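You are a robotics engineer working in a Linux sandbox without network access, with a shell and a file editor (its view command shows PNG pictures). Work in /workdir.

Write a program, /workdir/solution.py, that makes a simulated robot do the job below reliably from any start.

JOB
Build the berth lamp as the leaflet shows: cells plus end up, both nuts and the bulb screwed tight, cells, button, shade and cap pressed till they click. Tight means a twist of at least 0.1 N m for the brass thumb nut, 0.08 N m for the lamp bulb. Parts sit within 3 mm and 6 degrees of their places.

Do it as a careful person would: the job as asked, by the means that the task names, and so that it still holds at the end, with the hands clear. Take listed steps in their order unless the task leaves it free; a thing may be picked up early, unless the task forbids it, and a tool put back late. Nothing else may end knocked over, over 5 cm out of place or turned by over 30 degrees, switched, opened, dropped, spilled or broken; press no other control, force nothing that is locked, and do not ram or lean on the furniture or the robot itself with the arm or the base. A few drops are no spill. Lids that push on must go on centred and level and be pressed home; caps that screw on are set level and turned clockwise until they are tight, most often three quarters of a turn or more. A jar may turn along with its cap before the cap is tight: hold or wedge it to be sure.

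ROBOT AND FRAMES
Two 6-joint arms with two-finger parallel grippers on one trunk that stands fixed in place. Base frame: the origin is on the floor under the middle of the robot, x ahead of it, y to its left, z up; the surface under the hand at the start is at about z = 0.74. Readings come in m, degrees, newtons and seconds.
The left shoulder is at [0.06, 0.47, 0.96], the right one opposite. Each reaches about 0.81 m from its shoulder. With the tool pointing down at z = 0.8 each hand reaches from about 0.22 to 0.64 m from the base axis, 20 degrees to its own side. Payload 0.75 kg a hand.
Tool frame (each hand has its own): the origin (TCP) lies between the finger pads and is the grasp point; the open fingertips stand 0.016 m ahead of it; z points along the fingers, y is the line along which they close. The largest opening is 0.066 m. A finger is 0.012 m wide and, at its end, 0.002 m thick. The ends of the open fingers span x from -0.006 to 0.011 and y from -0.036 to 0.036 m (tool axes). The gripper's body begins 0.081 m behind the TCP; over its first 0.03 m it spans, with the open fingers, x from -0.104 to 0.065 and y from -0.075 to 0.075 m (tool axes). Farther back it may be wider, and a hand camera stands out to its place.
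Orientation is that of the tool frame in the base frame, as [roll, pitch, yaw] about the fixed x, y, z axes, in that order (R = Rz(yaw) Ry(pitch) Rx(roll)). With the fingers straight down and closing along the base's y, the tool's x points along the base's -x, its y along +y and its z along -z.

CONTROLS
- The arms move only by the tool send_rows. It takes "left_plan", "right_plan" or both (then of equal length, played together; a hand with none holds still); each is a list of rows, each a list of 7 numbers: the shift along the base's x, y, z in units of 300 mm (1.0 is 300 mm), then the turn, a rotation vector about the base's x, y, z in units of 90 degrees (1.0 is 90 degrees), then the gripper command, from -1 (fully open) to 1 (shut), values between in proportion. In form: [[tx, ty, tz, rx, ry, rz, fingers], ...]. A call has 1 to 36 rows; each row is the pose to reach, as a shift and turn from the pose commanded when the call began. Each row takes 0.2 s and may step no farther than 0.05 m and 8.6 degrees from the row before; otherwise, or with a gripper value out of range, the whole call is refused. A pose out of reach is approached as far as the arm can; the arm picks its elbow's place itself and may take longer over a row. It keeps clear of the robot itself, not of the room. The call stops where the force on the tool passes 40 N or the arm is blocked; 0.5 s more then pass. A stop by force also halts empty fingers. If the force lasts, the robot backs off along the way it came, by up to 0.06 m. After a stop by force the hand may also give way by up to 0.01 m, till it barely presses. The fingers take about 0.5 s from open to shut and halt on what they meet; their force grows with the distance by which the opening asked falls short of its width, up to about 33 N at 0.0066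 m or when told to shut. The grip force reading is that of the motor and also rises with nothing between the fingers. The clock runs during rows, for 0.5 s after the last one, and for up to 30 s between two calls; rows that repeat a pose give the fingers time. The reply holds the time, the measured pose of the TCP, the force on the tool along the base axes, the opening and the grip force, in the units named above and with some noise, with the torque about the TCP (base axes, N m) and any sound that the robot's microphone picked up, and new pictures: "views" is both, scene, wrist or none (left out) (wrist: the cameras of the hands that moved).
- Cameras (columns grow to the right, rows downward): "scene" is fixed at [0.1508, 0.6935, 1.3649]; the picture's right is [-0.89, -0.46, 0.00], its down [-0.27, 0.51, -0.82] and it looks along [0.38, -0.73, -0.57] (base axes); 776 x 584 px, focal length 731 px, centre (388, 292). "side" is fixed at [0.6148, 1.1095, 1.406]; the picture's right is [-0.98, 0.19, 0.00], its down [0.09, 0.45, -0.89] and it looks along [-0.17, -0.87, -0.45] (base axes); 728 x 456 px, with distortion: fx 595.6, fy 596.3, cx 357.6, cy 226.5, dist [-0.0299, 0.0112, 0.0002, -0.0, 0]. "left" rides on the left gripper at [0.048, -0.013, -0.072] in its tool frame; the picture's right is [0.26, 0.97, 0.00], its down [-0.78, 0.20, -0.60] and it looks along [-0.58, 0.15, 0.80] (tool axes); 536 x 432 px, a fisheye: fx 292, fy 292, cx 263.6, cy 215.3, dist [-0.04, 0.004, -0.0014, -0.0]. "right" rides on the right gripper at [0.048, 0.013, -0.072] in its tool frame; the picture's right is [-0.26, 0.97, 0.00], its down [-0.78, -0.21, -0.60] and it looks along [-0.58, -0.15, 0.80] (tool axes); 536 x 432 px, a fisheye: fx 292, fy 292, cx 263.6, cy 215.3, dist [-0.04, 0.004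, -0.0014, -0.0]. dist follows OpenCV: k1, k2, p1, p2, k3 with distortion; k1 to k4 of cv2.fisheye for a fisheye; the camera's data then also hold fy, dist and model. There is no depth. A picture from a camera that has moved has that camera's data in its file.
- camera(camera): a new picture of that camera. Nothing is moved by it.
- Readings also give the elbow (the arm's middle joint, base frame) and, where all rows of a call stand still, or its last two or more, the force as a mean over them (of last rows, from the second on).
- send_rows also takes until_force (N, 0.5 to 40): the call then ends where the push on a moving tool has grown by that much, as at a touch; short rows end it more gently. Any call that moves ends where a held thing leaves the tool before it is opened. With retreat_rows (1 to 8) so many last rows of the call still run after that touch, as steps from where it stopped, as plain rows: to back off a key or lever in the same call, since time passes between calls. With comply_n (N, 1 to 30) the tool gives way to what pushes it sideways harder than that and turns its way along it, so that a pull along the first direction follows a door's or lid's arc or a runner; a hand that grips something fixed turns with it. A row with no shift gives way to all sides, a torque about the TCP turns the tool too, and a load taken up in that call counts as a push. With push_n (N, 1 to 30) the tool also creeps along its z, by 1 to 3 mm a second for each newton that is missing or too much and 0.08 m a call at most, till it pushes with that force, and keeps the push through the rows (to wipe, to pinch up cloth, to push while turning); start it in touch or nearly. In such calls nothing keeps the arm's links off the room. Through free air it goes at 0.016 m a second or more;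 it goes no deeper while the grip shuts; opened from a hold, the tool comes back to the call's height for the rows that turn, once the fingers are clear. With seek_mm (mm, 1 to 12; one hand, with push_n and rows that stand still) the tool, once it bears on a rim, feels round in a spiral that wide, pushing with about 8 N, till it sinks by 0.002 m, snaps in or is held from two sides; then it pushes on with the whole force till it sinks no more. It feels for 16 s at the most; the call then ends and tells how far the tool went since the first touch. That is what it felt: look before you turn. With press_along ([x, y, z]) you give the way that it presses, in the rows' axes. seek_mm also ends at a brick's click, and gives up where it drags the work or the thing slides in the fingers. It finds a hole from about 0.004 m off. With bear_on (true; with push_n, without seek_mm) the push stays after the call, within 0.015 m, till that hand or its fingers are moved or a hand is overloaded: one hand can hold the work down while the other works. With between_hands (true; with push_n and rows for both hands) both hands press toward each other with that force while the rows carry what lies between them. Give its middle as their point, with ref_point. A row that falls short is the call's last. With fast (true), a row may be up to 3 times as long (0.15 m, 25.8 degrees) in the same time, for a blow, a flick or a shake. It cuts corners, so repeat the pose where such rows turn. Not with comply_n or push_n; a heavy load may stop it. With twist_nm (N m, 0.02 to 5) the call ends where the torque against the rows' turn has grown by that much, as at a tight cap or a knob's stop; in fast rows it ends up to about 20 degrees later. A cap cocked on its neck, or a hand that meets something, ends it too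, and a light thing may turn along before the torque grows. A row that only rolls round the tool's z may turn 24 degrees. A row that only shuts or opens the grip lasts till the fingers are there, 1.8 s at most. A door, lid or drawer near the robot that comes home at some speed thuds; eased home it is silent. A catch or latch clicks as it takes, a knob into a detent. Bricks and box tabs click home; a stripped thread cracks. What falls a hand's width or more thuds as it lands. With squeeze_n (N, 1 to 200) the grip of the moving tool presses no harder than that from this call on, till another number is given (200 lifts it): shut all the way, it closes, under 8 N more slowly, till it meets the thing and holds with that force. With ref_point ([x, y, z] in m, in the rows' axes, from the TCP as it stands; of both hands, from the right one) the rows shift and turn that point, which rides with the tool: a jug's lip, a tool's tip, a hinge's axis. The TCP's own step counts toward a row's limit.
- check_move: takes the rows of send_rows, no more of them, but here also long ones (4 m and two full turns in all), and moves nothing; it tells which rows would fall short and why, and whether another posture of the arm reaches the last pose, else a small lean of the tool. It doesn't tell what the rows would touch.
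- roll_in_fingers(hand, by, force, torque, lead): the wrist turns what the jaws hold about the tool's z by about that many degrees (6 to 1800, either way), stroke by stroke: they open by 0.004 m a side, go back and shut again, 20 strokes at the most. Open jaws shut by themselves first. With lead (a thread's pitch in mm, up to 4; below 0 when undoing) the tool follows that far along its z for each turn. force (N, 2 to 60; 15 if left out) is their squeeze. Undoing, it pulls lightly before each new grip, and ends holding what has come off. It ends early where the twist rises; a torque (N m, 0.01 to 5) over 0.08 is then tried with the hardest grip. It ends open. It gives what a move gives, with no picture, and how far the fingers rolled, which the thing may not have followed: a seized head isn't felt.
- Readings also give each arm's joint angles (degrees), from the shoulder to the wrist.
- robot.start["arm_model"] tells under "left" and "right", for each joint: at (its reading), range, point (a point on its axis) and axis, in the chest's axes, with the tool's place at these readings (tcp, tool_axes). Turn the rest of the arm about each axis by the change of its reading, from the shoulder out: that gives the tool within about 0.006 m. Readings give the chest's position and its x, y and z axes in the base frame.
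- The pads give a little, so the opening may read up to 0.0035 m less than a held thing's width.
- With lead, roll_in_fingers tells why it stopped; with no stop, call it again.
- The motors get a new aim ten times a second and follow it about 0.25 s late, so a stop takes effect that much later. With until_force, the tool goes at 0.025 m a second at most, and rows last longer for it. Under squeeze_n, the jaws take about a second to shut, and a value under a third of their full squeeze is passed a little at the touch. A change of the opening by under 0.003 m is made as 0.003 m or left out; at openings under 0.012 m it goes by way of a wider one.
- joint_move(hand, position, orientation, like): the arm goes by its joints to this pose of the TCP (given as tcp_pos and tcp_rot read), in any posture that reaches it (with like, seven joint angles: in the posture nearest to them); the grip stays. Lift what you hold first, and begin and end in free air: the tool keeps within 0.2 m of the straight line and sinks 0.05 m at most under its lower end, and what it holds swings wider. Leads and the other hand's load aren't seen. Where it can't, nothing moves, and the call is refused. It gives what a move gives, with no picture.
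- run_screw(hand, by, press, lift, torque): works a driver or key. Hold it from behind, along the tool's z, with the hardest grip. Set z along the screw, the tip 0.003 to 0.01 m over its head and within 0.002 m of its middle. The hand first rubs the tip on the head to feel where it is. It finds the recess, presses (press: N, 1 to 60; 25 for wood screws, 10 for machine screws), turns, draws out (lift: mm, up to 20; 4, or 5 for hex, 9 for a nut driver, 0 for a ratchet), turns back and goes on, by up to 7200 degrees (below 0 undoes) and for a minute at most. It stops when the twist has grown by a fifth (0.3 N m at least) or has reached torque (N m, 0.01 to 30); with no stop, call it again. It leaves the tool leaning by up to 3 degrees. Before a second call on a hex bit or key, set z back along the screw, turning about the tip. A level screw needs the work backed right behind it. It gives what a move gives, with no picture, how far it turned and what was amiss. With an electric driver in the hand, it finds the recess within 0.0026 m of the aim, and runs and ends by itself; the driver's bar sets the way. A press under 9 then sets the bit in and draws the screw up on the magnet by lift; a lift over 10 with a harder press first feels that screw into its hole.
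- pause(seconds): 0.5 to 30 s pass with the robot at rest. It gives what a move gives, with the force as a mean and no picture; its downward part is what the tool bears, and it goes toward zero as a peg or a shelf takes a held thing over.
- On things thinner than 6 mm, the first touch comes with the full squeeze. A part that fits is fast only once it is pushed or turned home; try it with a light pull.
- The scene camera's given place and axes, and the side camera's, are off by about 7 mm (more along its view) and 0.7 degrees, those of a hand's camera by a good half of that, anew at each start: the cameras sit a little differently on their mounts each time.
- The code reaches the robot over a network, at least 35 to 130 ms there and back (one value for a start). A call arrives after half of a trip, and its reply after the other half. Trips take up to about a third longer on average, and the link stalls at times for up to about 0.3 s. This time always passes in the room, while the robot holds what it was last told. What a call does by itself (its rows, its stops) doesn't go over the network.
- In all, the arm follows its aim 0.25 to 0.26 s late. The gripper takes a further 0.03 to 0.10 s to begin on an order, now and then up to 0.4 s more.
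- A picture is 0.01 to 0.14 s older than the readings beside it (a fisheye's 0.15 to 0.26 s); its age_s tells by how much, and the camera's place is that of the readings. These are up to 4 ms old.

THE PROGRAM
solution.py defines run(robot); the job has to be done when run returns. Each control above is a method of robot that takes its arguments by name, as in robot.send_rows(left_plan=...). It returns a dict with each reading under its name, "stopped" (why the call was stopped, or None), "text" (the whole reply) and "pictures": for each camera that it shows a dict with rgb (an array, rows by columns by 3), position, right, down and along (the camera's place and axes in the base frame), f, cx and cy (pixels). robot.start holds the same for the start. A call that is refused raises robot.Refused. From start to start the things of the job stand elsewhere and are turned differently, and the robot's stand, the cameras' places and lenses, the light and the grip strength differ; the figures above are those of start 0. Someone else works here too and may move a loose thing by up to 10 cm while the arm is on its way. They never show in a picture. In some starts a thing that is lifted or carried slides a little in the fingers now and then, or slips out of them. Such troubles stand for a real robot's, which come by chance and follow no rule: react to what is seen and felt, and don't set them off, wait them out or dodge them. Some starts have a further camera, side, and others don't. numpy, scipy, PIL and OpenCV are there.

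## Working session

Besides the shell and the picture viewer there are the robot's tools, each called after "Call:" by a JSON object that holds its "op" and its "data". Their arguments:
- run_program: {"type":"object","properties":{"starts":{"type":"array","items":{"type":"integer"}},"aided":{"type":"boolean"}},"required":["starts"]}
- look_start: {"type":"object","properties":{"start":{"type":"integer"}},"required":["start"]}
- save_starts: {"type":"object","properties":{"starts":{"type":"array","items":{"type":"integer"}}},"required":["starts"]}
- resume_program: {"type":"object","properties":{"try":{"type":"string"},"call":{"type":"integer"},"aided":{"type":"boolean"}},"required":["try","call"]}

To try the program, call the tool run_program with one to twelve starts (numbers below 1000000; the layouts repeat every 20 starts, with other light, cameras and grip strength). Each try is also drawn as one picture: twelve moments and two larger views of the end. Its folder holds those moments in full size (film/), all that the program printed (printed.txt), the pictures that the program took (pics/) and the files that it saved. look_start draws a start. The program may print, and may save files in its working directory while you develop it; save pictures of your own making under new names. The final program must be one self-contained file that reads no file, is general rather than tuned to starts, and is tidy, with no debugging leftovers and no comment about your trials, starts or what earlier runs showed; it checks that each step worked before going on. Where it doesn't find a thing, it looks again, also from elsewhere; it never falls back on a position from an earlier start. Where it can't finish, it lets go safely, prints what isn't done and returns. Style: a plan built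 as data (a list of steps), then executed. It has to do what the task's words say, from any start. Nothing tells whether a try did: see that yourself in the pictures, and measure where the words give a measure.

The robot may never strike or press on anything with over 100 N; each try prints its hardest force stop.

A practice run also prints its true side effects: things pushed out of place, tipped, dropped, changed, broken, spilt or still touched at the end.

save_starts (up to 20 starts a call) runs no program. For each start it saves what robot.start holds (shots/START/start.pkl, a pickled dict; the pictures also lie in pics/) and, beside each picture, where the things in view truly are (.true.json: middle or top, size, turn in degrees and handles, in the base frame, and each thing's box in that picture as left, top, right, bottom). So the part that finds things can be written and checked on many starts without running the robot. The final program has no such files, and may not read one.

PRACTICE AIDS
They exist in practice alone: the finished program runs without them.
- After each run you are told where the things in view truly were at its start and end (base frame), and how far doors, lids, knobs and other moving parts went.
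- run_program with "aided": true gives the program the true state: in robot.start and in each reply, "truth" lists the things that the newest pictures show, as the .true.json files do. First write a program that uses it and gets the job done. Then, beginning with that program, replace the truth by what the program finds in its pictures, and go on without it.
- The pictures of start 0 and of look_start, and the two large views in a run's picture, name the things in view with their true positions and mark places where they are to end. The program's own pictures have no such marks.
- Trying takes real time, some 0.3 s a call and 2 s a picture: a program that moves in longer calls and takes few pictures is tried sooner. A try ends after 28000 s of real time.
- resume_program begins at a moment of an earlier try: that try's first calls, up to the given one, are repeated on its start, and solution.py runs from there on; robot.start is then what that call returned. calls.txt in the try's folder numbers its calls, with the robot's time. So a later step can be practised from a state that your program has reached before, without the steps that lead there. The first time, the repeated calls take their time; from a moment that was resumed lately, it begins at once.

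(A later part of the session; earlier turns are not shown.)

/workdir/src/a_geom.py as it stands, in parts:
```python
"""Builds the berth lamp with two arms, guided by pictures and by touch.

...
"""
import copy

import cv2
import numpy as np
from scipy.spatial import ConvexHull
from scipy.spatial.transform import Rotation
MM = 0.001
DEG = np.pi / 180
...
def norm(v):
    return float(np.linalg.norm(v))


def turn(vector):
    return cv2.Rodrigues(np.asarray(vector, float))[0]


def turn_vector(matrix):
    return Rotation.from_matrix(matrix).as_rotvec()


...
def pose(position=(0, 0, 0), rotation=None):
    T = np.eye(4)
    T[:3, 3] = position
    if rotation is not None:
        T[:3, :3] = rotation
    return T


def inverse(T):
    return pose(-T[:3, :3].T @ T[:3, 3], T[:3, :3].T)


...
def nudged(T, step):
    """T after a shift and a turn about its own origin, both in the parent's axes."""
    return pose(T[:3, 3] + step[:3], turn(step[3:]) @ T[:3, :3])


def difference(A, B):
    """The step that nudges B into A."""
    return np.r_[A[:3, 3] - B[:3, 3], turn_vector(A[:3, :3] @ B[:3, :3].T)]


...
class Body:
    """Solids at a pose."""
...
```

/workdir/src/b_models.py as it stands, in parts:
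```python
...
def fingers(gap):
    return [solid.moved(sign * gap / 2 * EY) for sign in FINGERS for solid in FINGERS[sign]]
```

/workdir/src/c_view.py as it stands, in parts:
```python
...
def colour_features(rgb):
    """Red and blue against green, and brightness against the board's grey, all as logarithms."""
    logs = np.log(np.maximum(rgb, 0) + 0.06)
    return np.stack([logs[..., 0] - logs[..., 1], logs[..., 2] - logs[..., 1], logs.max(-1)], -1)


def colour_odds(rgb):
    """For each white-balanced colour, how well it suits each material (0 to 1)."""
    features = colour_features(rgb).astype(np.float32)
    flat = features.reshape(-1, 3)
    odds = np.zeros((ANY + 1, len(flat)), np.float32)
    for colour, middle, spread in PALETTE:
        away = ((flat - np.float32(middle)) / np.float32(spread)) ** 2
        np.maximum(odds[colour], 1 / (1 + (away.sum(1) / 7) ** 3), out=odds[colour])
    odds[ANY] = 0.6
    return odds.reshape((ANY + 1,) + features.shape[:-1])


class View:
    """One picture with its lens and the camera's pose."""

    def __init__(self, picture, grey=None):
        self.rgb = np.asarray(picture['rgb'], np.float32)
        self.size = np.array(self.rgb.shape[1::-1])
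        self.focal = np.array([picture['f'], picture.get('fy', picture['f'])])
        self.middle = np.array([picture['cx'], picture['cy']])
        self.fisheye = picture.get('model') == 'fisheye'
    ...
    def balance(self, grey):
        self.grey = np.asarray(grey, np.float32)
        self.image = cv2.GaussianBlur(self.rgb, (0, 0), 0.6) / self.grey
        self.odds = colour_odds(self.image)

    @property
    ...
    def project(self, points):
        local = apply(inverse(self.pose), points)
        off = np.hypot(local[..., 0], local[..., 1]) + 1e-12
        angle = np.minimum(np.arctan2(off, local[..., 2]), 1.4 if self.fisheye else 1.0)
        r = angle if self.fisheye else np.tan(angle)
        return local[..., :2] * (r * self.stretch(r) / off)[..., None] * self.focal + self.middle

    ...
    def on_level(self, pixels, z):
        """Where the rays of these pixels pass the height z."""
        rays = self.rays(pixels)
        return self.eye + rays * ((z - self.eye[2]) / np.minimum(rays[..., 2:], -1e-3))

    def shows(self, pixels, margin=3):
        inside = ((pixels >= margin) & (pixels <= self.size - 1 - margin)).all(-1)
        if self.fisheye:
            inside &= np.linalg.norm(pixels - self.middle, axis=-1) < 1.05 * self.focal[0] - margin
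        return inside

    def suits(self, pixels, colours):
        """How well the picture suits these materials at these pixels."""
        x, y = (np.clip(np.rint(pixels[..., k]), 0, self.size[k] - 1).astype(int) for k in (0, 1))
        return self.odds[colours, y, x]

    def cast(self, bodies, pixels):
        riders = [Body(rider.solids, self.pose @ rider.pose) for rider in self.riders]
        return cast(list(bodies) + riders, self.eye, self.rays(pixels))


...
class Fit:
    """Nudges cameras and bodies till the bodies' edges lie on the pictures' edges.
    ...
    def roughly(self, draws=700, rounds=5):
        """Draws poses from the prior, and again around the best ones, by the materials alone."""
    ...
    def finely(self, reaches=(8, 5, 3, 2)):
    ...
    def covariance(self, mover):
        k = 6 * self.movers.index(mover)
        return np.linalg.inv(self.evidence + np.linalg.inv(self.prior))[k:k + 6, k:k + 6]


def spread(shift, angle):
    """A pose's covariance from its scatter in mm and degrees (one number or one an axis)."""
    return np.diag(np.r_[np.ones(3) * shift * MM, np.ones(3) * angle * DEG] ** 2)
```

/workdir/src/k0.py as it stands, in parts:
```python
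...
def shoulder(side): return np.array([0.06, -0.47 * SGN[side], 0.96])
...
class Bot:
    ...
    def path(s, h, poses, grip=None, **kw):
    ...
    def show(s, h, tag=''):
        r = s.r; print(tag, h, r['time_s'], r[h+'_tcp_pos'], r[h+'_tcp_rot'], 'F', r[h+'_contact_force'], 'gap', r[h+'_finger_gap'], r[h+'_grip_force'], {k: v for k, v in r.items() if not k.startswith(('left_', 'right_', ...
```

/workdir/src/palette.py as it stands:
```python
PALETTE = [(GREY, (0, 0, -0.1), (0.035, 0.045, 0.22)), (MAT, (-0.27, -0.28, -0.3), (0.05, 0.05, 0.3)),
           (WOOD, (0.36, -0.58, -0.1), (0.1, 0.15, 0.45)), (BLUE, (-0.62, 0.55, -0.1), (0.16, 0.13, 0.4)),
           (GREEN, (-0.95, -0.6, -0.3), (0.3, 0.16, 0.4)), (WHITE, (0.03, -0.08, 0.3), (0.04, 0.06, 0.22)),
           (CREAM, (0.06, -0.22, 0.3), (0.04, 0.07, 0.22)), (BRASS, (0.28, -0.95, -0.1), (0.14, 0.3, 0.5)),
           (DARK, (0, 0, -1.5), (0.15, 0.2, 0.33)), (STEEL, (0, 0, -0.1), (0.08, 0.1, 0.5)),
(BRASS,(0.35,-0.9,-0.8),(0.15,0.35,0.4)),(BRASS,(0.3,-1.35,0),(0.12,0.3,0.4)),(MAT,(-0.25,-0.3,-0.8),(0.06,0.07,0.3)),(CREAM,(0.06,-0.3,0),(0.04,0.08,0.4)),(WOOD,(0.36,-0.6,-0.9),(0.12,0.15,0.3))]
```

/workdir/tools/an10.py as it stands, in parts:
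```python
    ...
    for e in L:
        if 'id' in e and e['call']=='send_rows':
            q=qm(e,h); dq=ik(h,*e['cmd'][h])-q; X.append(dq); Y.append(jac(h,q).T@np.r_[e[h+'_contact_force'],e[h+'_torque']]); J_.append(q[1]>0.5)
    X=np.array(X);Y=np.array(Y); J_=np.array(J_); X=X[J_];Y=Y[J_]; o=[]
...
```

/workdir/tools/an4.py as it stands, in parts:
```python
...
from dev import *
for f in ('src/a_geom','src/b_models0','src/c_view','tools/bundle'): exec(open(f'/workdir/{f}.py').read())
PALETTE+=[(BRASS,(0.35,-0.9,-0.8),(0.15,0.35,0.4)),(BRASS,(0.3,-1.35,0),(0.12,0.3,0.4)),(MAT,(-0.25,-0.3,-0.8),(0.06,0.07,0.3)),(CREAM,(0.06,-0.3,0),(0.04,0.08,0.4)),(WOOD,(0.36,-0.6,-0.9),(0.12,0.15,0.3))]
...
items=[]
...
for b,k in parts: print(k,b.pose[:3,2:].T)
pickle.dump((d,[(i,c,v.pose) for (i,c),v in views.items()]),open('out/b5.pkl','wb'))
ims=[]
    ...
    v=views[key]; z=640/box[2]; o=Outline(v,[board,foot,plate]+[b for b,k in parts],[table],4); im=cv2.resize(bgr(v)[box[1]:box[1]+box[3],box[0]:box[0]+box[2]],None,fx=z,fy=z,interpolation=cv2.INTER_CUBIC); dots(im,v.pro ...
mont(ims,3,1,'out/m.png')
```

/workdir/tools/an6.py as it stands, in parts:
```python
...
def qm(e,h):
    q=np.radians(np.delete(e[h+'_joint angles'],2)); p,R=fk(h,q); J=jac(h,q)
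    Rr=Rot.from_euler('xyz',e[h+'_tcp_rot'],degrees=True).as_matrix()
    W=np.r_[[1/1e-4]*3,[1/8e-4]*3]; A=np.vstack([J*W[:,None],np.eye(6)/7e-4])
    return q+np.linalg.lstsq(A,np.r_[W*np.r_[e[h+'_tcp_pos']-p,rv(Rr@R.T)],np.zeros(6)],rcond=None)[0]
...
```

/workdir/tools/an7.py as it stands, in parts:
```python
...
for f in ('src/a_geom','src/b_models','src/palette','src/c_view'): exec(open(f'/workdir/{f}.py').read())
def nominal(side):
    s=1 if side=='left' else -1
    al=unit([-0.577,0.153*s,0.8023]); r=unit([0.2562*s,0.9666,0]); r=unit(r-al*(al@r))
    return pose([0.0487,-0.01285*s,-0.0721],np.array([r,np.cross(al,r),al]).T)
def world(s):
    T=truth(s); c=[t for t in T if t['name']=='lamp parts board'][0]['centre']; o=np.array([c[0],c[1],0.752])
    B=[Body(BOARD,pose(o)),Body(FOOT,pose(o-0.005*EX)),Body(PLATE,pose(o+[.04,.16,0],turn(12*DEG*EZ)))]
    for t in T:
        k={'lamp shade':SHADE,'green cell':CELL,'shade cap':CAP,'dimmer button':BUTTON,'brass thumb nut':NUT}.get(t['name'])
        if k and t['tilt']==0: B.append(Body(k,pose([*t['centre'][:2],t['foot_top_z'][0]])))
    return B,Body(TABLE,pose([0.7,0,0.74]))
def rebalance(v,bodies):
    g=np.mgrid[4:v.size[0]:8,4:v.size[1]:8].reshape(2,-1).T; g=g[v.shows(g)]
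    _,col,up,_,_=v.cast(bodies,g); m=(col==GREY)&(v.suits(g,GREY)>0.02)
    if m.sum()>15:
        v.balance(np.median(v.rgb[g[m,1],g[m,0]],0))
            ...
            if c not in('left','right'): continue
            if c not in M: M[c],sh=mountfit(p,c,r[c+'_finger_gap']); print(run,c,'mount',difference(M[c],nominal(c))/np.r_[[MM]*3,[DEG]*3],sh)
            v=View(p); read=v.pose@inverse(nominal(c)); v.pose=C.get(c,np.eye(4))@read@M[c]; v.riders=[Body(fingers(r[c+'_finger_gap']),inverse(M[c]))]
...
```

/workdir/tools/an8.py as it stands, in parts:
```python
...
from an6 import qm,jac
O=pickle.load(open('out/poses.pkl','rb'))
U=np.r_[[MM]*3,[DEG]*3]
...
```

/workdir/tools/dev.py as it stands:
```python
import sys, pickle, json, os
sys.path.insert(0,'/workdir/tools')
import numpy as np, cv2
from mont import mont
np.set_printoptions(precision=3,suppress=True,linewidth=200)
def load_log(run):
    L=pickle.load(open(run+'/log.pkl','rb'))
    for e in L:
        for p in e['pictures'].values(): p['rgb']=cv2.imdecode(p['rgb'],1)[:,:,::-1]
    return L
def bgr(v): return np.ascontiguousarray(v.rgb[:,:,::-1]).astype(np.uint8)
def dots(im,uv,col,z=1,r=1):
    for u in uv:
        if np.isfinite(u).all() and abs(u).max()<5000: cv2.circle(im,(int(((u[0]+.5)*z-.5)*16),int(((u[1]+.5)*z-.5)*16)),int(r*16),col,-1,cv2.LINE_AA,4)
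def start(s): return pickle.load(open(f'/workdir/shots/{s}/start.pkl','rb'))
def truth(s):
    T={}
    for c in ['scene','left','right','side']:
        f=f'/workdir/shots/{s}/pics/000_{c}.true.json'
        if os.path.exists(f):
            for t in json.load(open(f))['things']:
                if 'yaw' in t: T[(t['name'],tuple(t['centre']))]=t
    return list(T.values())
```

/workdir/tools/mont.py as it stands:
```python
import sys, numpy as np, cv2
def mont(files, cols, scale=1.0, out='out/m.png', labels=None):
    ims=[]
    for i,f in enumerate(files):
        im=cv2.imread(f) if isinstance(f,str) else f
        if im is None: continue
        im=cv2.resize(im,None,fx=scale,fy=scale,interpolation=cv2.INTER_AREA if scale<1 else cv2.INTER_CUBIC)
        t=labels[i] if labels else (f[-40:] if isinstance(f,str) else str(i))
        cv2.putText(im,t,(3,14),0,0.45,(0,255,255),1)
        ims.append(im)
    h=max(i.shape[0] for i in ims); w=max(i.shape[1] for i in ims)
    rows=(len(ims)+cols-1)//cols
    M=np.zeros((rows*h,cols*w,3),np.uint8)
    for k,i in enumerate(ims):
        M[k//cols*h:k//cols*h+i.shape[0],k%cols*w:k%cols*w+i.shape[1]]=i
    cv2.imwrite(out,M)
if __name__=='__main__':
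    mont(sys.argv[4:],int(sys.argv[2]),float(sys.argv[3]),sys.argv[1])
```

```bash
cd /workdir && cat > src/d_arm.py <<'E'


# ---------------------------------------------------------------- arms

class Failed(Exception):
    """A step did not work this time."""


UPPER_ARM, ELBOW_OFFSET = np.hypot(0.05955, 0.3), np.arctan2(0.05955, 0.3)
FOREARM, HAND = 0.3, 0.19974
FULL_GAP = 0.066


def about(axis, angles):
    """Turns about a coordinate axis (0, 1 or 2) by each of these angles."""
    i, j = (axis + 1) % 3, (axis + 2) % 3
    R = np.zeros(np.shape(angles) + (3, 3))
    R[..., axis, axis] = 1
    R[..., i, i] = R[..., j, j] = np.cos(angles)
    R[..., j, i] = np.sin(angles)
    R[..., i, j] = -np.sin(angles)
    return R


def gravity_load(q):
    """The torque of the arm's weight on each joint."""
    _, lift, elbow, roll, bend, _ = np.moveaxis(q, -1, 0)
    sine, cosine = np.sin(lift + elbow), np.cos(lift + elbow)
    at_elbow = 4.2 * sine + 0.9 * (np.cos(bend) * sine + np.sin(bend) * np.cos(roll) * cosine)
    return np.stack([0 * lift, 6.7 * np.sin(lift + ELBOW_OFFSET) + at_elbow, at_elbow,
                     -0.9 * np.sin(bend) * np.sin(roll) * sine,
                     0.9 * (np.sin(bend) * cosine + np.cos(bend) * np.cos(roll) * sine), 0 * lift], -1)


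class Chain:
    """An arm's geometry as its motors read it."""

    def __init__(self, shoulder):
        self.shoulder = np.asarray(shoulder, float)
        self.signs = np.where([1, 0, 0, 1, 0, 1], -np.sign(shoulder[1]), 1)

    def forward(self, q):
        a = np.moveaxis(q * self.signs, -1, 0)
        base = about(2, a[0])
        upper, fore = base @ about(1, a[1] + ELBOW_OFFSET), base @ about(1, a[1] + a[2])
        T = np.zeros(np.shape(q)[:-1] + (4, 4))
        T[..., :3, :3] = fore @ about(2, a[3]) @ about(1, a[4]) @ about(2, a[5])
        T[..., :3, 3] = self.shoulder + UPPER_ARM * upper[..., 2] + FOREARM * fore[..., 2] + HAND * T[..., :3, 2]
        T[..., 3, 3] = 1
        return T

    def backward(self, T):
        """The posture for a tool pose; out of reach, the arm is stretched."""
        x, y, z = np.moveaxis(T[..., :3, 3] - HAND * T[..., :3, 2] - self.shoulder, -1, 0)
        cosine = (x * x + y * y + z * z - UPPER_ARM ** 2 - FOREARM ** 2) / (2 * UPPER_ARM * FOREARM)
        elbow, swing = np.arccos(np.clip(cosine, -1, 1)), np.arctan2(y, x)
        lift = np.arctan2(np.hypot(x, y), z) - np.arctan2(FOREARM * np.sin(elbow), UPPER_ARM + FOREARM * np.cos(elbow))
        M = np.swapaxes(about(2, swing) @ about(1, lift + elbow), -1, -2) @ T[..., :3, :3]
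        return self.signs * np.stack([swing, lift - ELBOW_OFFSET, elbow + ELBOW_OFFSET,
                                      np.arctan2(M[..., 1, 2], M[..., 0, 2]), np.arccos(np.clip(M[..., 2, 2], -1, 1)),
                                      np.arctan2(M[..., 2, 1], -M[..., 2, 0])], -1)

    def rates(self, q, point=(0, 0, 0)):
        """How a point of the tool shifts, and how the tool turns, as each joint turns."""
        poses = self.forward(q + 1e-6 * np.vstack([np.zeros(6), np.eye(6)])) @ pose(point)
        return np.array([difference(T, poses[0]) for T in poses[1:]]).T / 1e-6


class Calibration:
    """A Kalman filter that learns from the hand camera's fitted poses where the tool truly is."""

    OFFSET, SAG, BASE, MOUNT, LOCAL = (slice(6 * k, 6 * k + 6) for k in range(5))
    ROUGHNESS = spread(0.5, 0.12)

    def __init__(self, chain, mount, mount_covariance):
        self.chain, self.first_mount = chain, mount
        self.state = np.zeros(30)
        self.covariance = block_diag(np.diag((np.array([0.7, 0.7, 0.7, 2.5, 2.5, 2.5]) * DEG) ** 2),
                                     np.diag((np.array([0, 0.06, 0.12, 0.6, 0.6, 0]) * DEG) ** 2),
                                     spread(9, [0.3, 0.3, 0.7]), mount_covariance, self.ROUGHNESS)
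        self.last = None

    def base(self, state):
        middle = pose([0.45, 0, TABLE_Z])
        return nudged(middle, state[self.BASE]) @ inverse(middle)

    def tool(self, q, state=None):
        state = self.state if state is None else state
        true = q + state[self.OFFSET] + state[self.SAG] * gravity_load(q)
        return nudged(self.base(state) @ self.chain.forward(true), state[self.LOCAL])

    def mount(self, state=None):
        return nudged(self.first_mount, (self.state if state is None else state)[self.MOUNT])

    def posture(self, T):
        true = self.chain.backward(inverse(self.base(self.state)) @ nudged(T, -self.state[self.LOCAL]))
        q = true - self.state[self.OFFSET]
        return q - self.state[self.SAG] * gravity_load(q)

    def forget(self, kept):
        fade = np.ones(len(self.state))
        fade[self.LOCAL] = kept
        self.state, self.covariance = self.state * fade, self.covariance * np.outer(fade, fade)
        self.covariance[self.LOCAL, self.LOCAL] += (1 - kept ** 2) * self.ROUGHNESS

    def expect(self, q):
        """The camera's pose in this posture, and its covariance."""
        if self.last is not None:
            self.forget(0.97 * np.exp(-norm(q - self.last)))
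        poses = [self.tool(q, s) @ self.mount(s) for s in self.state + 1e-6 * np.eye(31, 30, -1)]
        self.last, self.expected = q, poses[0]
        self.rates = np.array([difference(T, poses[0]) for T in poses[1:]]).T / 1e-6
        return poses[0], self.rates @ self.covariance @ self.rates.T

    def learn(self, camera, covariance):
        prior = self.rates @ self.covariance @ self.rates.T
        gain = self.covariance @ self.rates.T @ np.linalg.inv(prior)
        self.state = self.state + gain @ difference(camera, self.expected)
        self.covariance = self.covariance - gain @ (prior - covariance) @ gain.T


class Friction:
    """The joints sag, and stick till their aim leads them by some angle. This learns by how much."""

    SAG = np.array([0, 0.18, 0.06, 0.1, 0.1, 0]) * DEG
    SCATTER = np.array([0.06, 0.18, 0.18, 0.12, 0.2, 0.12]) * DEG

    def __init__(self):
        self.lead = np.array([0.2, 1.3, 0.45, 0.2, 0.3, 0.25]) * DEG
        self.covariance = np.array([np.diag([1 * DEG, 0.3 * lead]) ** 2 for lead in self.lead])

    def aim(self, q, directions):
        return q - self.SAG * gravity_load(q) + directions * self.lead

    def doubt(self, angles):
        self.covariance[:, 0, 0] += np.square(angles)

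    def learn(self, aim, q, directions):
        """Takes where the joints stopped under this aim; gives by how much the aim was misjudged."""
        misjudged = np.zeros(6)
        for j in np.flatnonzero(directions):
            rate, P = np.array([1, directions[j]]), self.covariance[j]
            gain = P @ rate / (rate @ P @ rate + self.SCATTER[j] ** 2)
            misjudged[j], more = gain * (aim[j] - self.aim(q, directions)[j])
            self.lead[j] = np.clip(self.lead[j] + more, 0.05 * DEG, 2.2 * DEG)
            self.covariance[j] = P - np.outer(gain, rate @ P) + np.diag([0.25, 0.15]) ** 2 * self.SCATTER[j] ** 2
        return misjudged


class Arm:
    """Moves one arm to true poses."""

    def __init__(self, robot, side):
        self.robot, self.side = robot, side
        self.chain = Chain(np.add(robot.start['arm_model'][side]['point'][1], robot.start['chest position']).round(3))
        self.friction, self.calibration = Friction(), None
        self.read(robot.start)
        self.read_mount = inverse(self.chain.forward(self.q)) @ View(robot.start['pictures'][side]).pose
        self.aim, self.grip = self.friction.aim(self.q, 0), -1.0
        self.held = self.grey = None

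    def read(self, reply):
        self.reply = reply
        reading = lambda name: np.array(reply[f'{self.side}_{name}'], float)
        q = np.delete(reading('joint angles'), 2) * DEG
        T = pose(reading('tcp_pos'), Rotation.from_euler('xyz', reading('tcp_rot'), degrees=True).as_matrix())
        weights = 1 / np.repeat([0.1 * MM, 0.05 * DEG], 3)
        rows = np.vstack([self.chain.rates(q) * weights[:, None], np.eye(6) / (0.04 * DEG)])
        self.q = q + np.linalg.lstsq(rows, np.r_[weights * difference(T, self.chain.forward(q)), np.zeros(6)], None)[0]
        self.gap, self.force = float(reading('finger_gap')), reading('contact_force')

    @property
    def tool(self):
        return self.calibration.tool(self.q)

    def posture(self, T):
        return self.calibration.posture(T)

    def call(self, control, **arguments):
        self.read(getattr(self.robot, control)(**arguments))
        return self.reply

    def lose_aim(self):
        """After a call that moves the aim by itself."""
        self.aim = self.friction.aim(self.q, 0)
        self.friction.doubt(np.full(6, 2 * DEG))

    def send(self, aims, **options):
        """Plays these joint aims, one a row, with more rows where a step is too long."""
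        poses, steps = [self.chain.forward(self.aim)], []
        for before, aim in zip([self.aim, *aims], aims):
            step = difference(self.chain.forward(aim), poses[-1])
            count = int(max(norm(step[:3]) / 0.046, norm(step[3:]) / (8 * DEG))) + 1
            steps += [before + (aim - before) * k / count for k in range(1, count + 1)]
            poses += [self.chain.forward(q) for q in steps[-count:]]
        for first in range(0, len(steps), 36):
            rows = [[*difference(T, poses[first]) / np.repeat([0.3, 90 * DEG], 3), self.grip]
                    for T in poses[first + 1:first + 37]]
            self.call('send_rows', **{self.side + '_plan': np.array(rows).tolist()}, views='none', **options)
            self.aim = steps[first + len(rows) - 1]
            if self.reply['stopped']:
                self.lose_aim()
                break
        return self.reply

    def follow(self, postures, free=True):
        """Goes through these postures, leading each moving joint, and then lets the joints rest."""
        directions, turned, aims = np.zeros(6), self.q, []
        for q in postures:
            moving = np.abs(q - turned) > 0.02 * DEG
            directions, turned = np.where(moving, np.sign(q - turned), directions), np.where(moving, q, turned)
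            aims.append(self.friction.aim(q, directions))
        self.friction.doubt(0.01 * norm(postures[-1] - self.q) * np.array([0.3, 1, 1, 1, 1, 1]))
        if self.send(aims + aims[-1:] * 3 + [self.friction.aim(postures[-1], 0)])['stopped']:
            raise Failed(f'the {self.side} arm was stopped: {self.reply["stopped"]}')
        if free:
            self.aim = self.aim - self.friction.learn(aims[-1], self.q, directions)

    def line(self, T, speed=0.03):
        """The postures along the straight way to T, one a row."""
        start = self.tool
        step = difference(T, start)
        count = int(max(norm(step[:3]) / speed, norm(step[3:]) / (7 * DEG))) + 1
        return list(self.posture(np.array([nudged(start, step * k / count) for k in range(1, count + 1)])))

    def go(self, T, speed=0.03, free=True):
        self.follow(self.line(T, speed), free)

    def settle(self, T, point=(0, 0, 0), tolerance=(0.5, 0.5, 2, 0.7, 0.7, 1), tries=8):
        """Turns as few joints as will do till a point of the tool is as at pose T; gives the worst error left."""
        scale = np.array(tolerance) * np.repeat([MM, DEG], 3)
        for attempt in range(tries + 1):
            error = difference(T @ pose(point), self.tool @ pose(point)) / scale
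            if np.abs(error).max() < 1 or attempt == tries:
                return np.abs(error).max()
            rates = self.chain.rates(self.q, point) / scale[:, None]
            risks = 0.3 * ((rates * Friction.SCATTER) ** 2).sum(0) + 0.05
            options = []
            for chosen in list(itertools.product((0, 1), repeat=6))[1:]:
                step = np.linalg.solve((rates * chosen).T @ (rates * chosen) + np.eye(6) / (4 * DEG) ** 2,
                                       (rates * chosen).T @ error)
                options.append((norm(error - rates @ step) ** 2 + risks @ chosen, step))
            self.follow([self.q + min(options, key=lambda option: option[0])[1]])

    def open(self, gap):
        self.grip = 1 - 2 * min(gap, FULL_GAP) / FULL_GAP
        self.send([self.aim])

    def shut(self, squeeze=200):
        self.grip = 1.0
        self.send([self.aim], squeeze_n=squeeze)
E
python - <<'E'
s=open('/workdir/src/a_geom.py').read()
s=s.replace("import copy\n","import copy\nimport itertools\n").replace("from scipy.spatial import ConvexHull","from scipy.linalg import block_diag\nfrom scipy.spatial import ConvexHull")
s=s.replace('''    return pose(T[:3, 3] + step[:3], turn(step[3:]) @ T[:3, :3])''','''    T = np.array(T)
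    T[..., :3, :3] = turn(step[3:]) @ T[..., :3, :3]
    T[..., :3, 3] += step[:3]
    return T''')
s=s.replace('''    return Rotation.from_matrix(matrix).as_rotvec()''','''    sine = (matrix - matrix.T)[[2, 0, 1], [1, 2, 0]] / 2
    cosine = (np.trace(matrix) - 1) / 2
    if cosine < -0.9:
        return Rotation.from_matrix(matrix).as_rotvec()
    return sine * (np.arctan2(norm(sine), cosine) / (norm(sine) + 1e-30))''')
open('/workdir/src/a_geom.py','w').write(s)
E
python - <<'E'
import sys; sys.path.insert(0,'/workdir/tools')
from dev import *
for f in ('a_geom','b_models','palette','c_view','d_arm'): exec(open(f'/workdir/src/{f}.py').read())
np.set_printoptions(precision=5)
class R: pass
for s in (0,1,15):
  r=R(); r.start=start(s)
  for side in ('left','right'):
    a=Arm(r,side); print(a.chain.shoulder,a.read_mount[:3,3]*1000,a.read_mount[:3,2],(a.chain.backward(a.chain.forward(a.q))-a.q).max(), r.start['pictures'][side]['along'],r.start['pictures'][side]['position'])
print(gravity_load(a.q))
E
```

```text
[0.06 0.47 0.96] [ 48.76362 -12.89004 -71.98792] [-0.57739  0.15483  0.80166] 2.220446049250313e-16 [ 0.5714  0.1626 -0.8045] [0.284  0.1108 1.127 ]
[ 0.06 -0.47  0.96] [ 48.99936  13.17073 -72.08932] [-0.57801 -0.15142  0.80186] 4.440892098500626e-16 [ 0.5728 -0.1571 -0.8046] [ 0.27   -0.1426  1.119 ]
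[0.06 0.47 0.96] [ 47.94231 -12.62006 -72.07652] [-0.57679  0.15336  0.80237] 2.7755575615628914e-16 [ 0.5708  0.1565 -0.806 ] [0.3576 0.2597 1.0747]
[ 0.06 -0.47  0.96] [ 48.05252  13.12983 -71.96171] [-0.57707 -0.15373  0.8021 ] 6.661338147750939e-16 [ 0.5727 -0.1614 -0.8037] [ 0.2355 -0.0484  1.1207]
[0.06 0.47 0.96] [ 48.96482 -12.65442 -72.02804] [-0.57797  0.1512   0.80193] 2.220446049250313e-16 [ 0.5542  0.1308 -0.8221] [0.2794 0.7053 1.0762]
[ 0.06 -0.47  0.96] [ 48.59753  13.02191 -72.0736 ] [-0.57704 -0.15406  0.80205] 4.440892098500626e-16 [ 0.5715 -0.1582 -0.8052] [ 0.2671 -0.1488  1.1674]
[ 0.       6.45062  4.13782 -0.00125 -0.00866  0.     ]
```

```bash
cd /workdir && python - <<'E'
import sys; sys.path.insert(0,'/workdir/tools')
from dev import *
for f in ('a_geom','b_models','palette','c_view','d_arm'): exec(open(f'/workdir/src/{f}.py').read())
class R: pass
for run,s in (('runs/004_start1',1),('runs/005_start0',0),('runs/005_start9',9)):
    L=pickle.load(open(run+'/log.pkl','rb')); r=R(); r.start=start(s); a=Arm(r,'left'); M=[];E=[];C=[]
    for e in L:
        if 'left_tcp_pos' in e:
            a.read(e); E.append(e['left_tcp_pos']-a.chain.forward(np.delete(e['left_joint angles'],2)*DEG)[:3,3]); C.append(e['chest position'])
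        if 'left' in e['pictures']:
            p=e['pictures']['left']; T=pose(p['position'],np.array([p['right'],p['down'],p['along']]).T); M.append((inverse(a.chain.forward(a.q))@T)[:3,2:].T.ravel()*1000)
    M=np.array(M); print(run,M[0],np.median(M,0),M.std(0),np.mean(E,0)*1000,np.std(E,0)*1000,np.mean(C,0),np.std(C,0)*1000)
E
```

```text
runs/004_start1 [-576.767  153.273  802.364   47.942  -12.62   -72.077] [-577.012  152.494  802.359   48.021  -12.603  -71.865] [0.422 0.448 0.299 0.346 0.217 0.176] [ 0.051 -0.01  -0.041] [0.237 0.277 0.29 ] [ 0.   -0.    0.96] [0.028 0.016 0.   ]
runs/005_start0 [-577.424  154.83   801.727   48.764  -12.89   -71.988] [-577.369  154.911  801.694   49.013  -12.848  -72.055] [0.334 0.351 0.261 0.161 0.146 0.19 ] [ 0.085  0.018 -0.007] [0.231 0.271 0.306] [-0.   -0.    0.96] [0. 0. 0.]
runs/005_start9 [-575.71   153.352  803.132   48.693  -12.826  -72.143] [-575.901  153.792  802.921   48.769  -12.949  -72.171] [0.303 0.527 0.242 0.125 0.16  0.181] [ 0.045 -0.062  0.037] [0.233 0.284 0.295] [ 0.   -0.    0.96] [0. 0. 0.]
```

```bash
cd /workdir && python - <<'E'
s=open('src/c_view.py').read()
old=s[s.index("def colour_odds(rgb):"):s.index("class View:")]
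new='''def palette_table():
    """How well each of 64 by 64 by 64 white-balanced colours suits each material (0 to 1)."""
    levels = (np.arange(64, dtype=np.float32) / 44) ** 2
    features = colour_features(np.stack(np.meshgrid(levels, levels, levels, indexing='ij'), -1).reshape(-1, 3))
    odds = np.zeros((ANY + 1, len(features)), np.float32)
    for colour, middle, scatter in PALETTE:
        away = (((features - np.float32(middle)) / np.float32(scatter)) ** 2).sum(1)
        np.maximum(odds[colour], 1 / (1 + (away / 7) ** 3), out=odds[colour])
    odds[ANY] = 0.6
    return odds


ODDS = palette_table()


'''
s=s.replace(old,new)
s=s.replace('''        self.odds = colour_odds(self.image)
''','''        levels = np.minimum(np.sqrt(self.image) * 44 + 0.5, 63).astype(np.int32)
        self.codes = levels[..., 0] << 12 | levels[..., 1] << 6 | levels[..., 2]

    def grid(self, pitch):
        pixels = np.mgrid[pitch // 2:self.size[0]:pitch, pitch // 2:self.size[1]:pitch].reshape(2, -1).T
        return pixels[self.shows(pixels)]

    def rebalance(self, bodies):
        """Sets the white balance by where the board's top and the table should show."""
        pixels = self.grid(14)
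        colours = self.cast(bodies, pixels)[1]
        greys = self.rgb[pixels[:, 1], pixels[:, 0]] / np.where((colours == MAT)[:, None], MAT_TO_GREY, 1) + 1
        away = np.abs(colour_features(greys / self.grey) * [1, 1, 0.25]).max(1)
        usable = np.isin(colours, (GREY, MAT)) & (away < 0.15)
        if usable.sum() > 20:
            greys = greys[usable]
            self.balance(np.median(greys / greys[:, 1:2], 0) * np.median(greys[:, 1]))
''')
s=s.replace("        return self.odds[colours, y, x]","        return ODDS[colours, self.codes[y, x]]")
open('src/c_view.py','w').write(s)
s=open('src/palette.py').read()
open('src/palette.py','w').write("MAT_TO_GREY = np.array([0.6, 0.8, 0.59])\n"+s)
E
cat > tools/pal1.py <<'E'
# labelled colours from the saved starts and the close-up runs
import sys,time; sys.path.insert(0,'/workdir/tools')
from dev import *
for f in ('a_geom','b_models','palette','c_view'): exec(open(f'/workdir/src/{f}.py').read())
src=open('tools/an7.py').read(); exec(src[src.index('def nominal'):src.index('def rebalance')].replace("[t for t in T if t['name']=='lamp parts board'][0]['centre']","[0.603,-0.02] if s==15 else [t for t in T if t['name']=='lamp parts board'][0]['centre']"))
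def labelled(v,bodies):
    g=v.grid(3); col=v.cast(bodies,g)[1]; ok=np.ones(len(g),bool)
    for d in ((1.5,0),(-1.5,0),(0,1.5),(0,-1.5)): ok&=v.cast(bodies,g+np.array(d))[1]==col
    return g[ok],col[ok]
R=[]
for s in range(20):
    st=start(s); B,table=world(s)
    for c,p in st['pictures'].items():
        v=View(p)
        if v.fisheye:
            w=View(p); w.pose=nominal(c); Fit([w],[Body(fingers(.066),pose())],{w:spread(3,.3)}).roughly().finely(); v.riders=[Body(fingers(.066),inverse(w.pose))]
        cov=spread(10,2.5) if v.fisheye else spread(7,.7)
        v.rebalance(B+[table]); f=Fit([v],B[:3],{v:cov},B[3:]+[table]).roughly().finely()
        if f.share<.3: print(s,c,'bad',f.share); continue
        g,col=labelled(v,B+[table]); rgb=v.rgb[g[:,1],g[:,0]]
        gr=np.median(rgb[col==GREY],0); X=v.on_level(g,.74); near=(col==MAT)&(X[:,0]>.3)&(X[:,0]<.43)&(abs(X[:,1])<.4); m=np.median(rgb[near],0) if near.any() else gr*np.nan
        R.append((v.fisheye,*gr,*(m/gr),f.share))
R=np.array(R)
for k in (0,1): print('fisheye',k,(R[:,0]==k).sum(),np.nanpercentile(R[R[:,0]==k,1:],[0,10,50,90,100],axis=0))
E
python tools/pal1.py
```

```text
0 side bad 0.28820960698689957
1 side bad 0.2620192307692308
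5 scene bad 0.2624750499001996
8 left bad 0.20512820512820512
15 left bad 0.0
17 right bad 0.27936507936507937
17 side bad 0.2344931921331316
19 left bad 0.29593810444874274
fisheye 0 36 [[ 93.    100.     95.      0.581   0.715   0.566   0.334]
 [104.    105.    102.      0.597   0.733   0.574   0.379]
 [112.    115.5   112.5     0.623   0.763   0.598   0.44 ]
 [122.    123.5   120.5     0.653   0.8     0.63    0.497]
 [123.    128.    127.      0.699   0.857   0.673   0.526]]
fisheye 1 36 [[114.    119.    117.      0.601   0.728   0.575   0.302]
 [128.5   131.    128.      0.608   0.743   0.586   0.325]
 [143.    149.5   146.      0.645   0.795   0.624   0.356]
 [157.    162.5   159.5     0.684   0.835   0.656   0.393]
 [165.    167.    166.      0.707   0.868   0.677   0.432]]
```

```bash
cd /workdir && cat > tools/pal.py <<'E'
# dev: fit the palette to labelled colours
def labelled(v,bodies,pitch=3):
    g=v.grid(pitch); col=v.cast(bodies,g)[1]; big=np.isin(col,(MAT,GREY,ANY))
    keep=~big|(np.random.rand(len(g))<0.1); g,col=g[keep],col[keep]; ok=col!=ANY
    for d in ((1.5,0),(-1.5,0),(0,1.5),(0,-1.5)): ok&=v.cast(bodies,g+np.array(d))[1]==col
    X=v.on_level(g,.74); ok&=(col!=MAT)|((X[:,0]>.3)&(X[:,0]<.69)&(X[:,1]<.38)&(X[:,1]>-.4))
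    g,col=g[ok],col[ok]; w=1/np.sqrt(np.bincount(col,minlength=11)[col]+30)
    return colour_features(v.image[g[:,1],g[:,0]]),col,w
def gmm(X,w,k,out=0.06):
    mu=np.array([np.median(X[(X[:,2]>=a)&(X[:,2]<=b)],0) for a,b in zip(*[np.percentile(X[:,2],np.linspace(2,98,k+1))[i:][:k] for i in (0,1)])]); sd=np.tile([.05,.06,.2],(k,1)); pi=np.ones(k)/k
    for _ in range(40):
        p=pi*np.exp(-.5*(((X[:,None]-mu)/sd)**2).sum(2))/sd.prod(1)/15.7; r=p/(p.sum(1,keepdims=True)+out)*w[:,None]
        n=r.sum(0); mu=r.T@X/n[:,None]; sd=np.sqrt(np.einsum('nk,nkd->kd',r,(X[:,None]-mu)**2)/n[:,None]+np.array([.012,.014,.05])**2); pi=n/n.sum()
    return mu,sd,pi,r.sum()/w.sum()
NAMES='GREY MAT WOOD BLUE GREEN WHITE CREAM BRASS DARK STEEL'.split()
def learn(F,C,W,K,grow=1.15):
    rows=[]
    for c,k in enumerate(K):
        m=np.flatnonzero(C==c); m=m[np.random.permutation(len(m))[:30000]]
        mu,sd,pi,inl=gmm(F[m],W[m],k); print(NAMES[c],len(m),'inl %.2f'%inl,pi.round(2))
        for a,b in zip(mu,sd): print('    ',a.round(2),b.round(3)); rows.append('(%s, (%.2f, %.2f, %.2f), (%.3f, %.3f, %.2f))'%(NAMES[c],*a,*(b*grow)))
    return rows
E
sed -i 's/MAT_TO_GREY = .*/MAT_TO_GREY = np.array([0.64, 0.79, 0.62])/' src/palette.py
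echo "pickle.dump([(b.pose,k) for b,k in parts],open('out/parts4.pkl','wb'))" >> tools/an4.py; sed -i "s/for f in ('src\/a_geom','src\/b_models0','src\/c_view','tools\/bundle')/for f in ('src\/a_geom','src\/b_models0','src\/palette','src\/c_view','tools\/bundle')/" tools/an4.py; python tools/an4.py >/dev/null
cat > tools/pal2.py <<'E'
src=open('tools/pal1.py').read(); exec(src[:src.index('def labelled')]); exec(open('tools/pal.py').read())
D=[]
for s in range(20):
    st=start(s); B,table=world(s)
    for c,p in st['pictures'].items():
        v=View(p)
        if v.fisheye:
            w=View(p); w.pose=nominal(c); Fit([w],[Body(fingers(.066),pose())],{w:spread(3,.3)}).roughly().finely(); v.riders=[Body(fingers(.066),inverse(w.pose))]
        elif c=='scene': continue
        v.rebalance(B+[table]); f=Fit([v],B[:3],{v:spread(10,2.5) if v.fisheye else spread(7,.7)},B[3:]+[table]).roughly().finely()
        if f.share<.3: continue
        v.rebalance(B+[table]); D.append(labelled(v,B+[table],2 if not v.fisheye else 3))
L=load_log('runs/004_start1'); d,V=pickle.load(open('out/b5.pkl','rb')); B,table=world(1)
B+=[Body({3:CELL,4:NUT,5:BULB}[k],T) for T,k in pickle.load(open('out/parts4.pkl','rb'))[:3]]
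M={o['side']:o['mount'] for o in pickle.load(open('out/poses.pkl','rb')) if '004' in o['run']}
for i,c,T in V:
    if c not in M or i>62: continue
    v=View(L[i]['pictures'][c]); v.pose=T; v.riders=[Body(fingers(.066),inverse(M[c]))]; v.rebalance(B+[table]); v.rebalance(B+[table]); D.append(labelled(v,B+[table]))
F,C,W=map(np.concatenate,zip(*D))
rows=learn(F,C,W,[2,2,3,3,3,3,2,3,2,2])
open('src/palette.py','w').write("MAT_TO_GREY = np.array([0.64, 0.79, 0.62])\nPALETTE = [\n"+''.join('    %s,\n'%r for r in rows)+"]\n")
E
python tools/pal2.py; python tools/pal1.py
```

```text
GREY 25145 inl 0.97 [0.05 0.95]
     [-0.   -0.   -0.32] [0.016 0.02  0.183]
     [-0.    0.    0.06] [0.014 0.017 0.122]
MAT 30000 inl 0.96 [0.04 0.96]
     [-0.17 -0.22 -0.53] [0.023 0.026 0.183]
     [-0.19 -0.22 -0.16] [0.018 0.018 0.109]
WOOD 30000 inl 0.93 [0.31 0.41 0.28]
     [ 0.23 -0.51 -0.54] [0.056 0.118 0.231]
     [ 0.25 -0.45  0.13] [0.028 0.037 0.207]
     [ 0.21 -0.36  0.17] [0.027 0.046 0.127]
BLUE 30000 inl 0.93 [0.28 0.16 0.56]
     [-0.4   0.47 -0.43] [0.082 0.056 0.235]
     [-0.33  0.44  0.23] [0.059 0.044 0.156]
     [-0.46  0.53  0.26] [0.045 0.033 0.148]
GREEN 15956 inl 0.90 [0.16 0.47 0.38]
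     [-0.52 -0.43 -0.19] [0.135 0.076 0.24 ]
     [-0.92 -0.56 -0.08] [0.043 0.024 0.099]
     [-0.77 -0.5  -0.15] [0.057 0.029 0.162]
WHITE 30000 inl 0.98 [0.03 0.71 0.26]
     [-0.05 -0.17 -0.19] [0.06  0.032 0.144]
     [ 0.04 -0.08  0.16] [0.016 0.023 0.191]
     [ 0.03 -0.04  0.57] [0.019 0.026 0.114]
CREAM 1850 inl 0.93 [0.45 0.55]
     [ 0.05 -0.23 -0.02] [0.021 0.035 0.335]
     [ 0.05 -0.16  0.53] [0.015 0.029 0.145]
BRASS 4582 inl 0.91 [0.33 0.26 0.41]
     [-0.2  -0.11 -0.85] [0.107 0.127 0.155]
     [ 0.08 -0.52 -0.67] [0.057 0.214 0.168]
     [ 0.21 -0.7  -0.11] [0.049 0.172 0.405]
DARK 30000 inl 0.93 [0.39 0.61]
     [-0.01 -0.11 -1.63] [0.065 0.081 0.42 ]
     [ 0.01 -0.08 -1.46] [0.035 0.042 0.163]
STEEL 1359 inl 0.90 [0.12 0.88]
     [ 0.01 -0.15 -0.63] [0.051 0.039 0.22 ]
     [ 0.04 -0.09 -0.13] [0.021 0.039 0.201]
15 left bad 0.0
fisheye 0 40 [[ 93.    100.     95.      0.581   0.71    0.566   0.33 ]
 [104.    105.    102.      0.598   0.733   0.575   0.439]
 [113.    116.    113.      0.623   0.765   0.598   0.505]
 [122.    124.1   122.1     0.653   0.8     0.633   0.543]
 [147.    136.    127.      0.699   0.857   0.673   0.568]]
fisheye 1 39 [[114.    119.    117.      0.601   0.728   0.575   0.37 ]
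 [128.8   131.6   128.6     0.609   0.744   0.587   0.388]
 [145.    150.    147.      0.648   0.796   0.627   0.463]
 [160.4   164.6   163.4     0.687   0.84    0.663   0.536]
 [192.    200.    200.      0.707   0.868   0.677   0.554]]
```

```bash
cd /workdir && python - <<'E'
import re
s=open('src/palette.py').read()
def f(m):
    a=[float(x) for x in m.groups()]
    return '(%.3f, %.3f, %.2f)),'%(max(a[0],.028)*1.1,max(a[1],.035)*1.1,max(a[2],.24))
s=re.sub(r'\(([\d.]+), ([\d.]+), ([\d.]+)\)\),',f,s); open('src/palette.py','w').write(s)
E
cat > tools/ortho.py <<'E'
src=open('tools/pal1.py').read(); exec(src[:src.index('def labelled')])
ims=[]
for s,c,z in ((0,'side',.74),(15,'side',.74),(6,'side',.74),(11,'side',.74)):
    st=start(s); B,table=world(s); v=View(st['pictures'][c]); v.rebalance(B+[table]); f=Fit([v],B[:3],{v:spread(7,.7)},B[3:]+[table]).roughly().finely()
    im=cv2.resize((255*(bgr(v)/255)**.7).astype(np.uint8),None,fx=1.25,fy=1.25)
    def line(a,b,col): dots(im,v.project(np.linspace(a,b,150)),col,1.25,.7)
    o=B[0].pose[:3,3]
    for x,zz,col in ((.24,.83,(0,0,255)),(.24,.74,(0,255,255)),(.28,.74,(255,255,0))): line([x,-.6,zz],[x,.65,zz],col)
    for y in (-.23,.23): line(o+[.145,y,-.012],o+[.36,y,.25],(255,0,255))
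    line(o+[.145,-.23,-.012],o+[.145,.23,-.012],(255,0,255)); line(o+[.36,-.23,.25],o+[.36,.23,.25],(255,0,255))
    ims.append(im)
mont(ims,2,1,'out/m.png')
E
python tools/ortho.py
```

```text
(no output)
```

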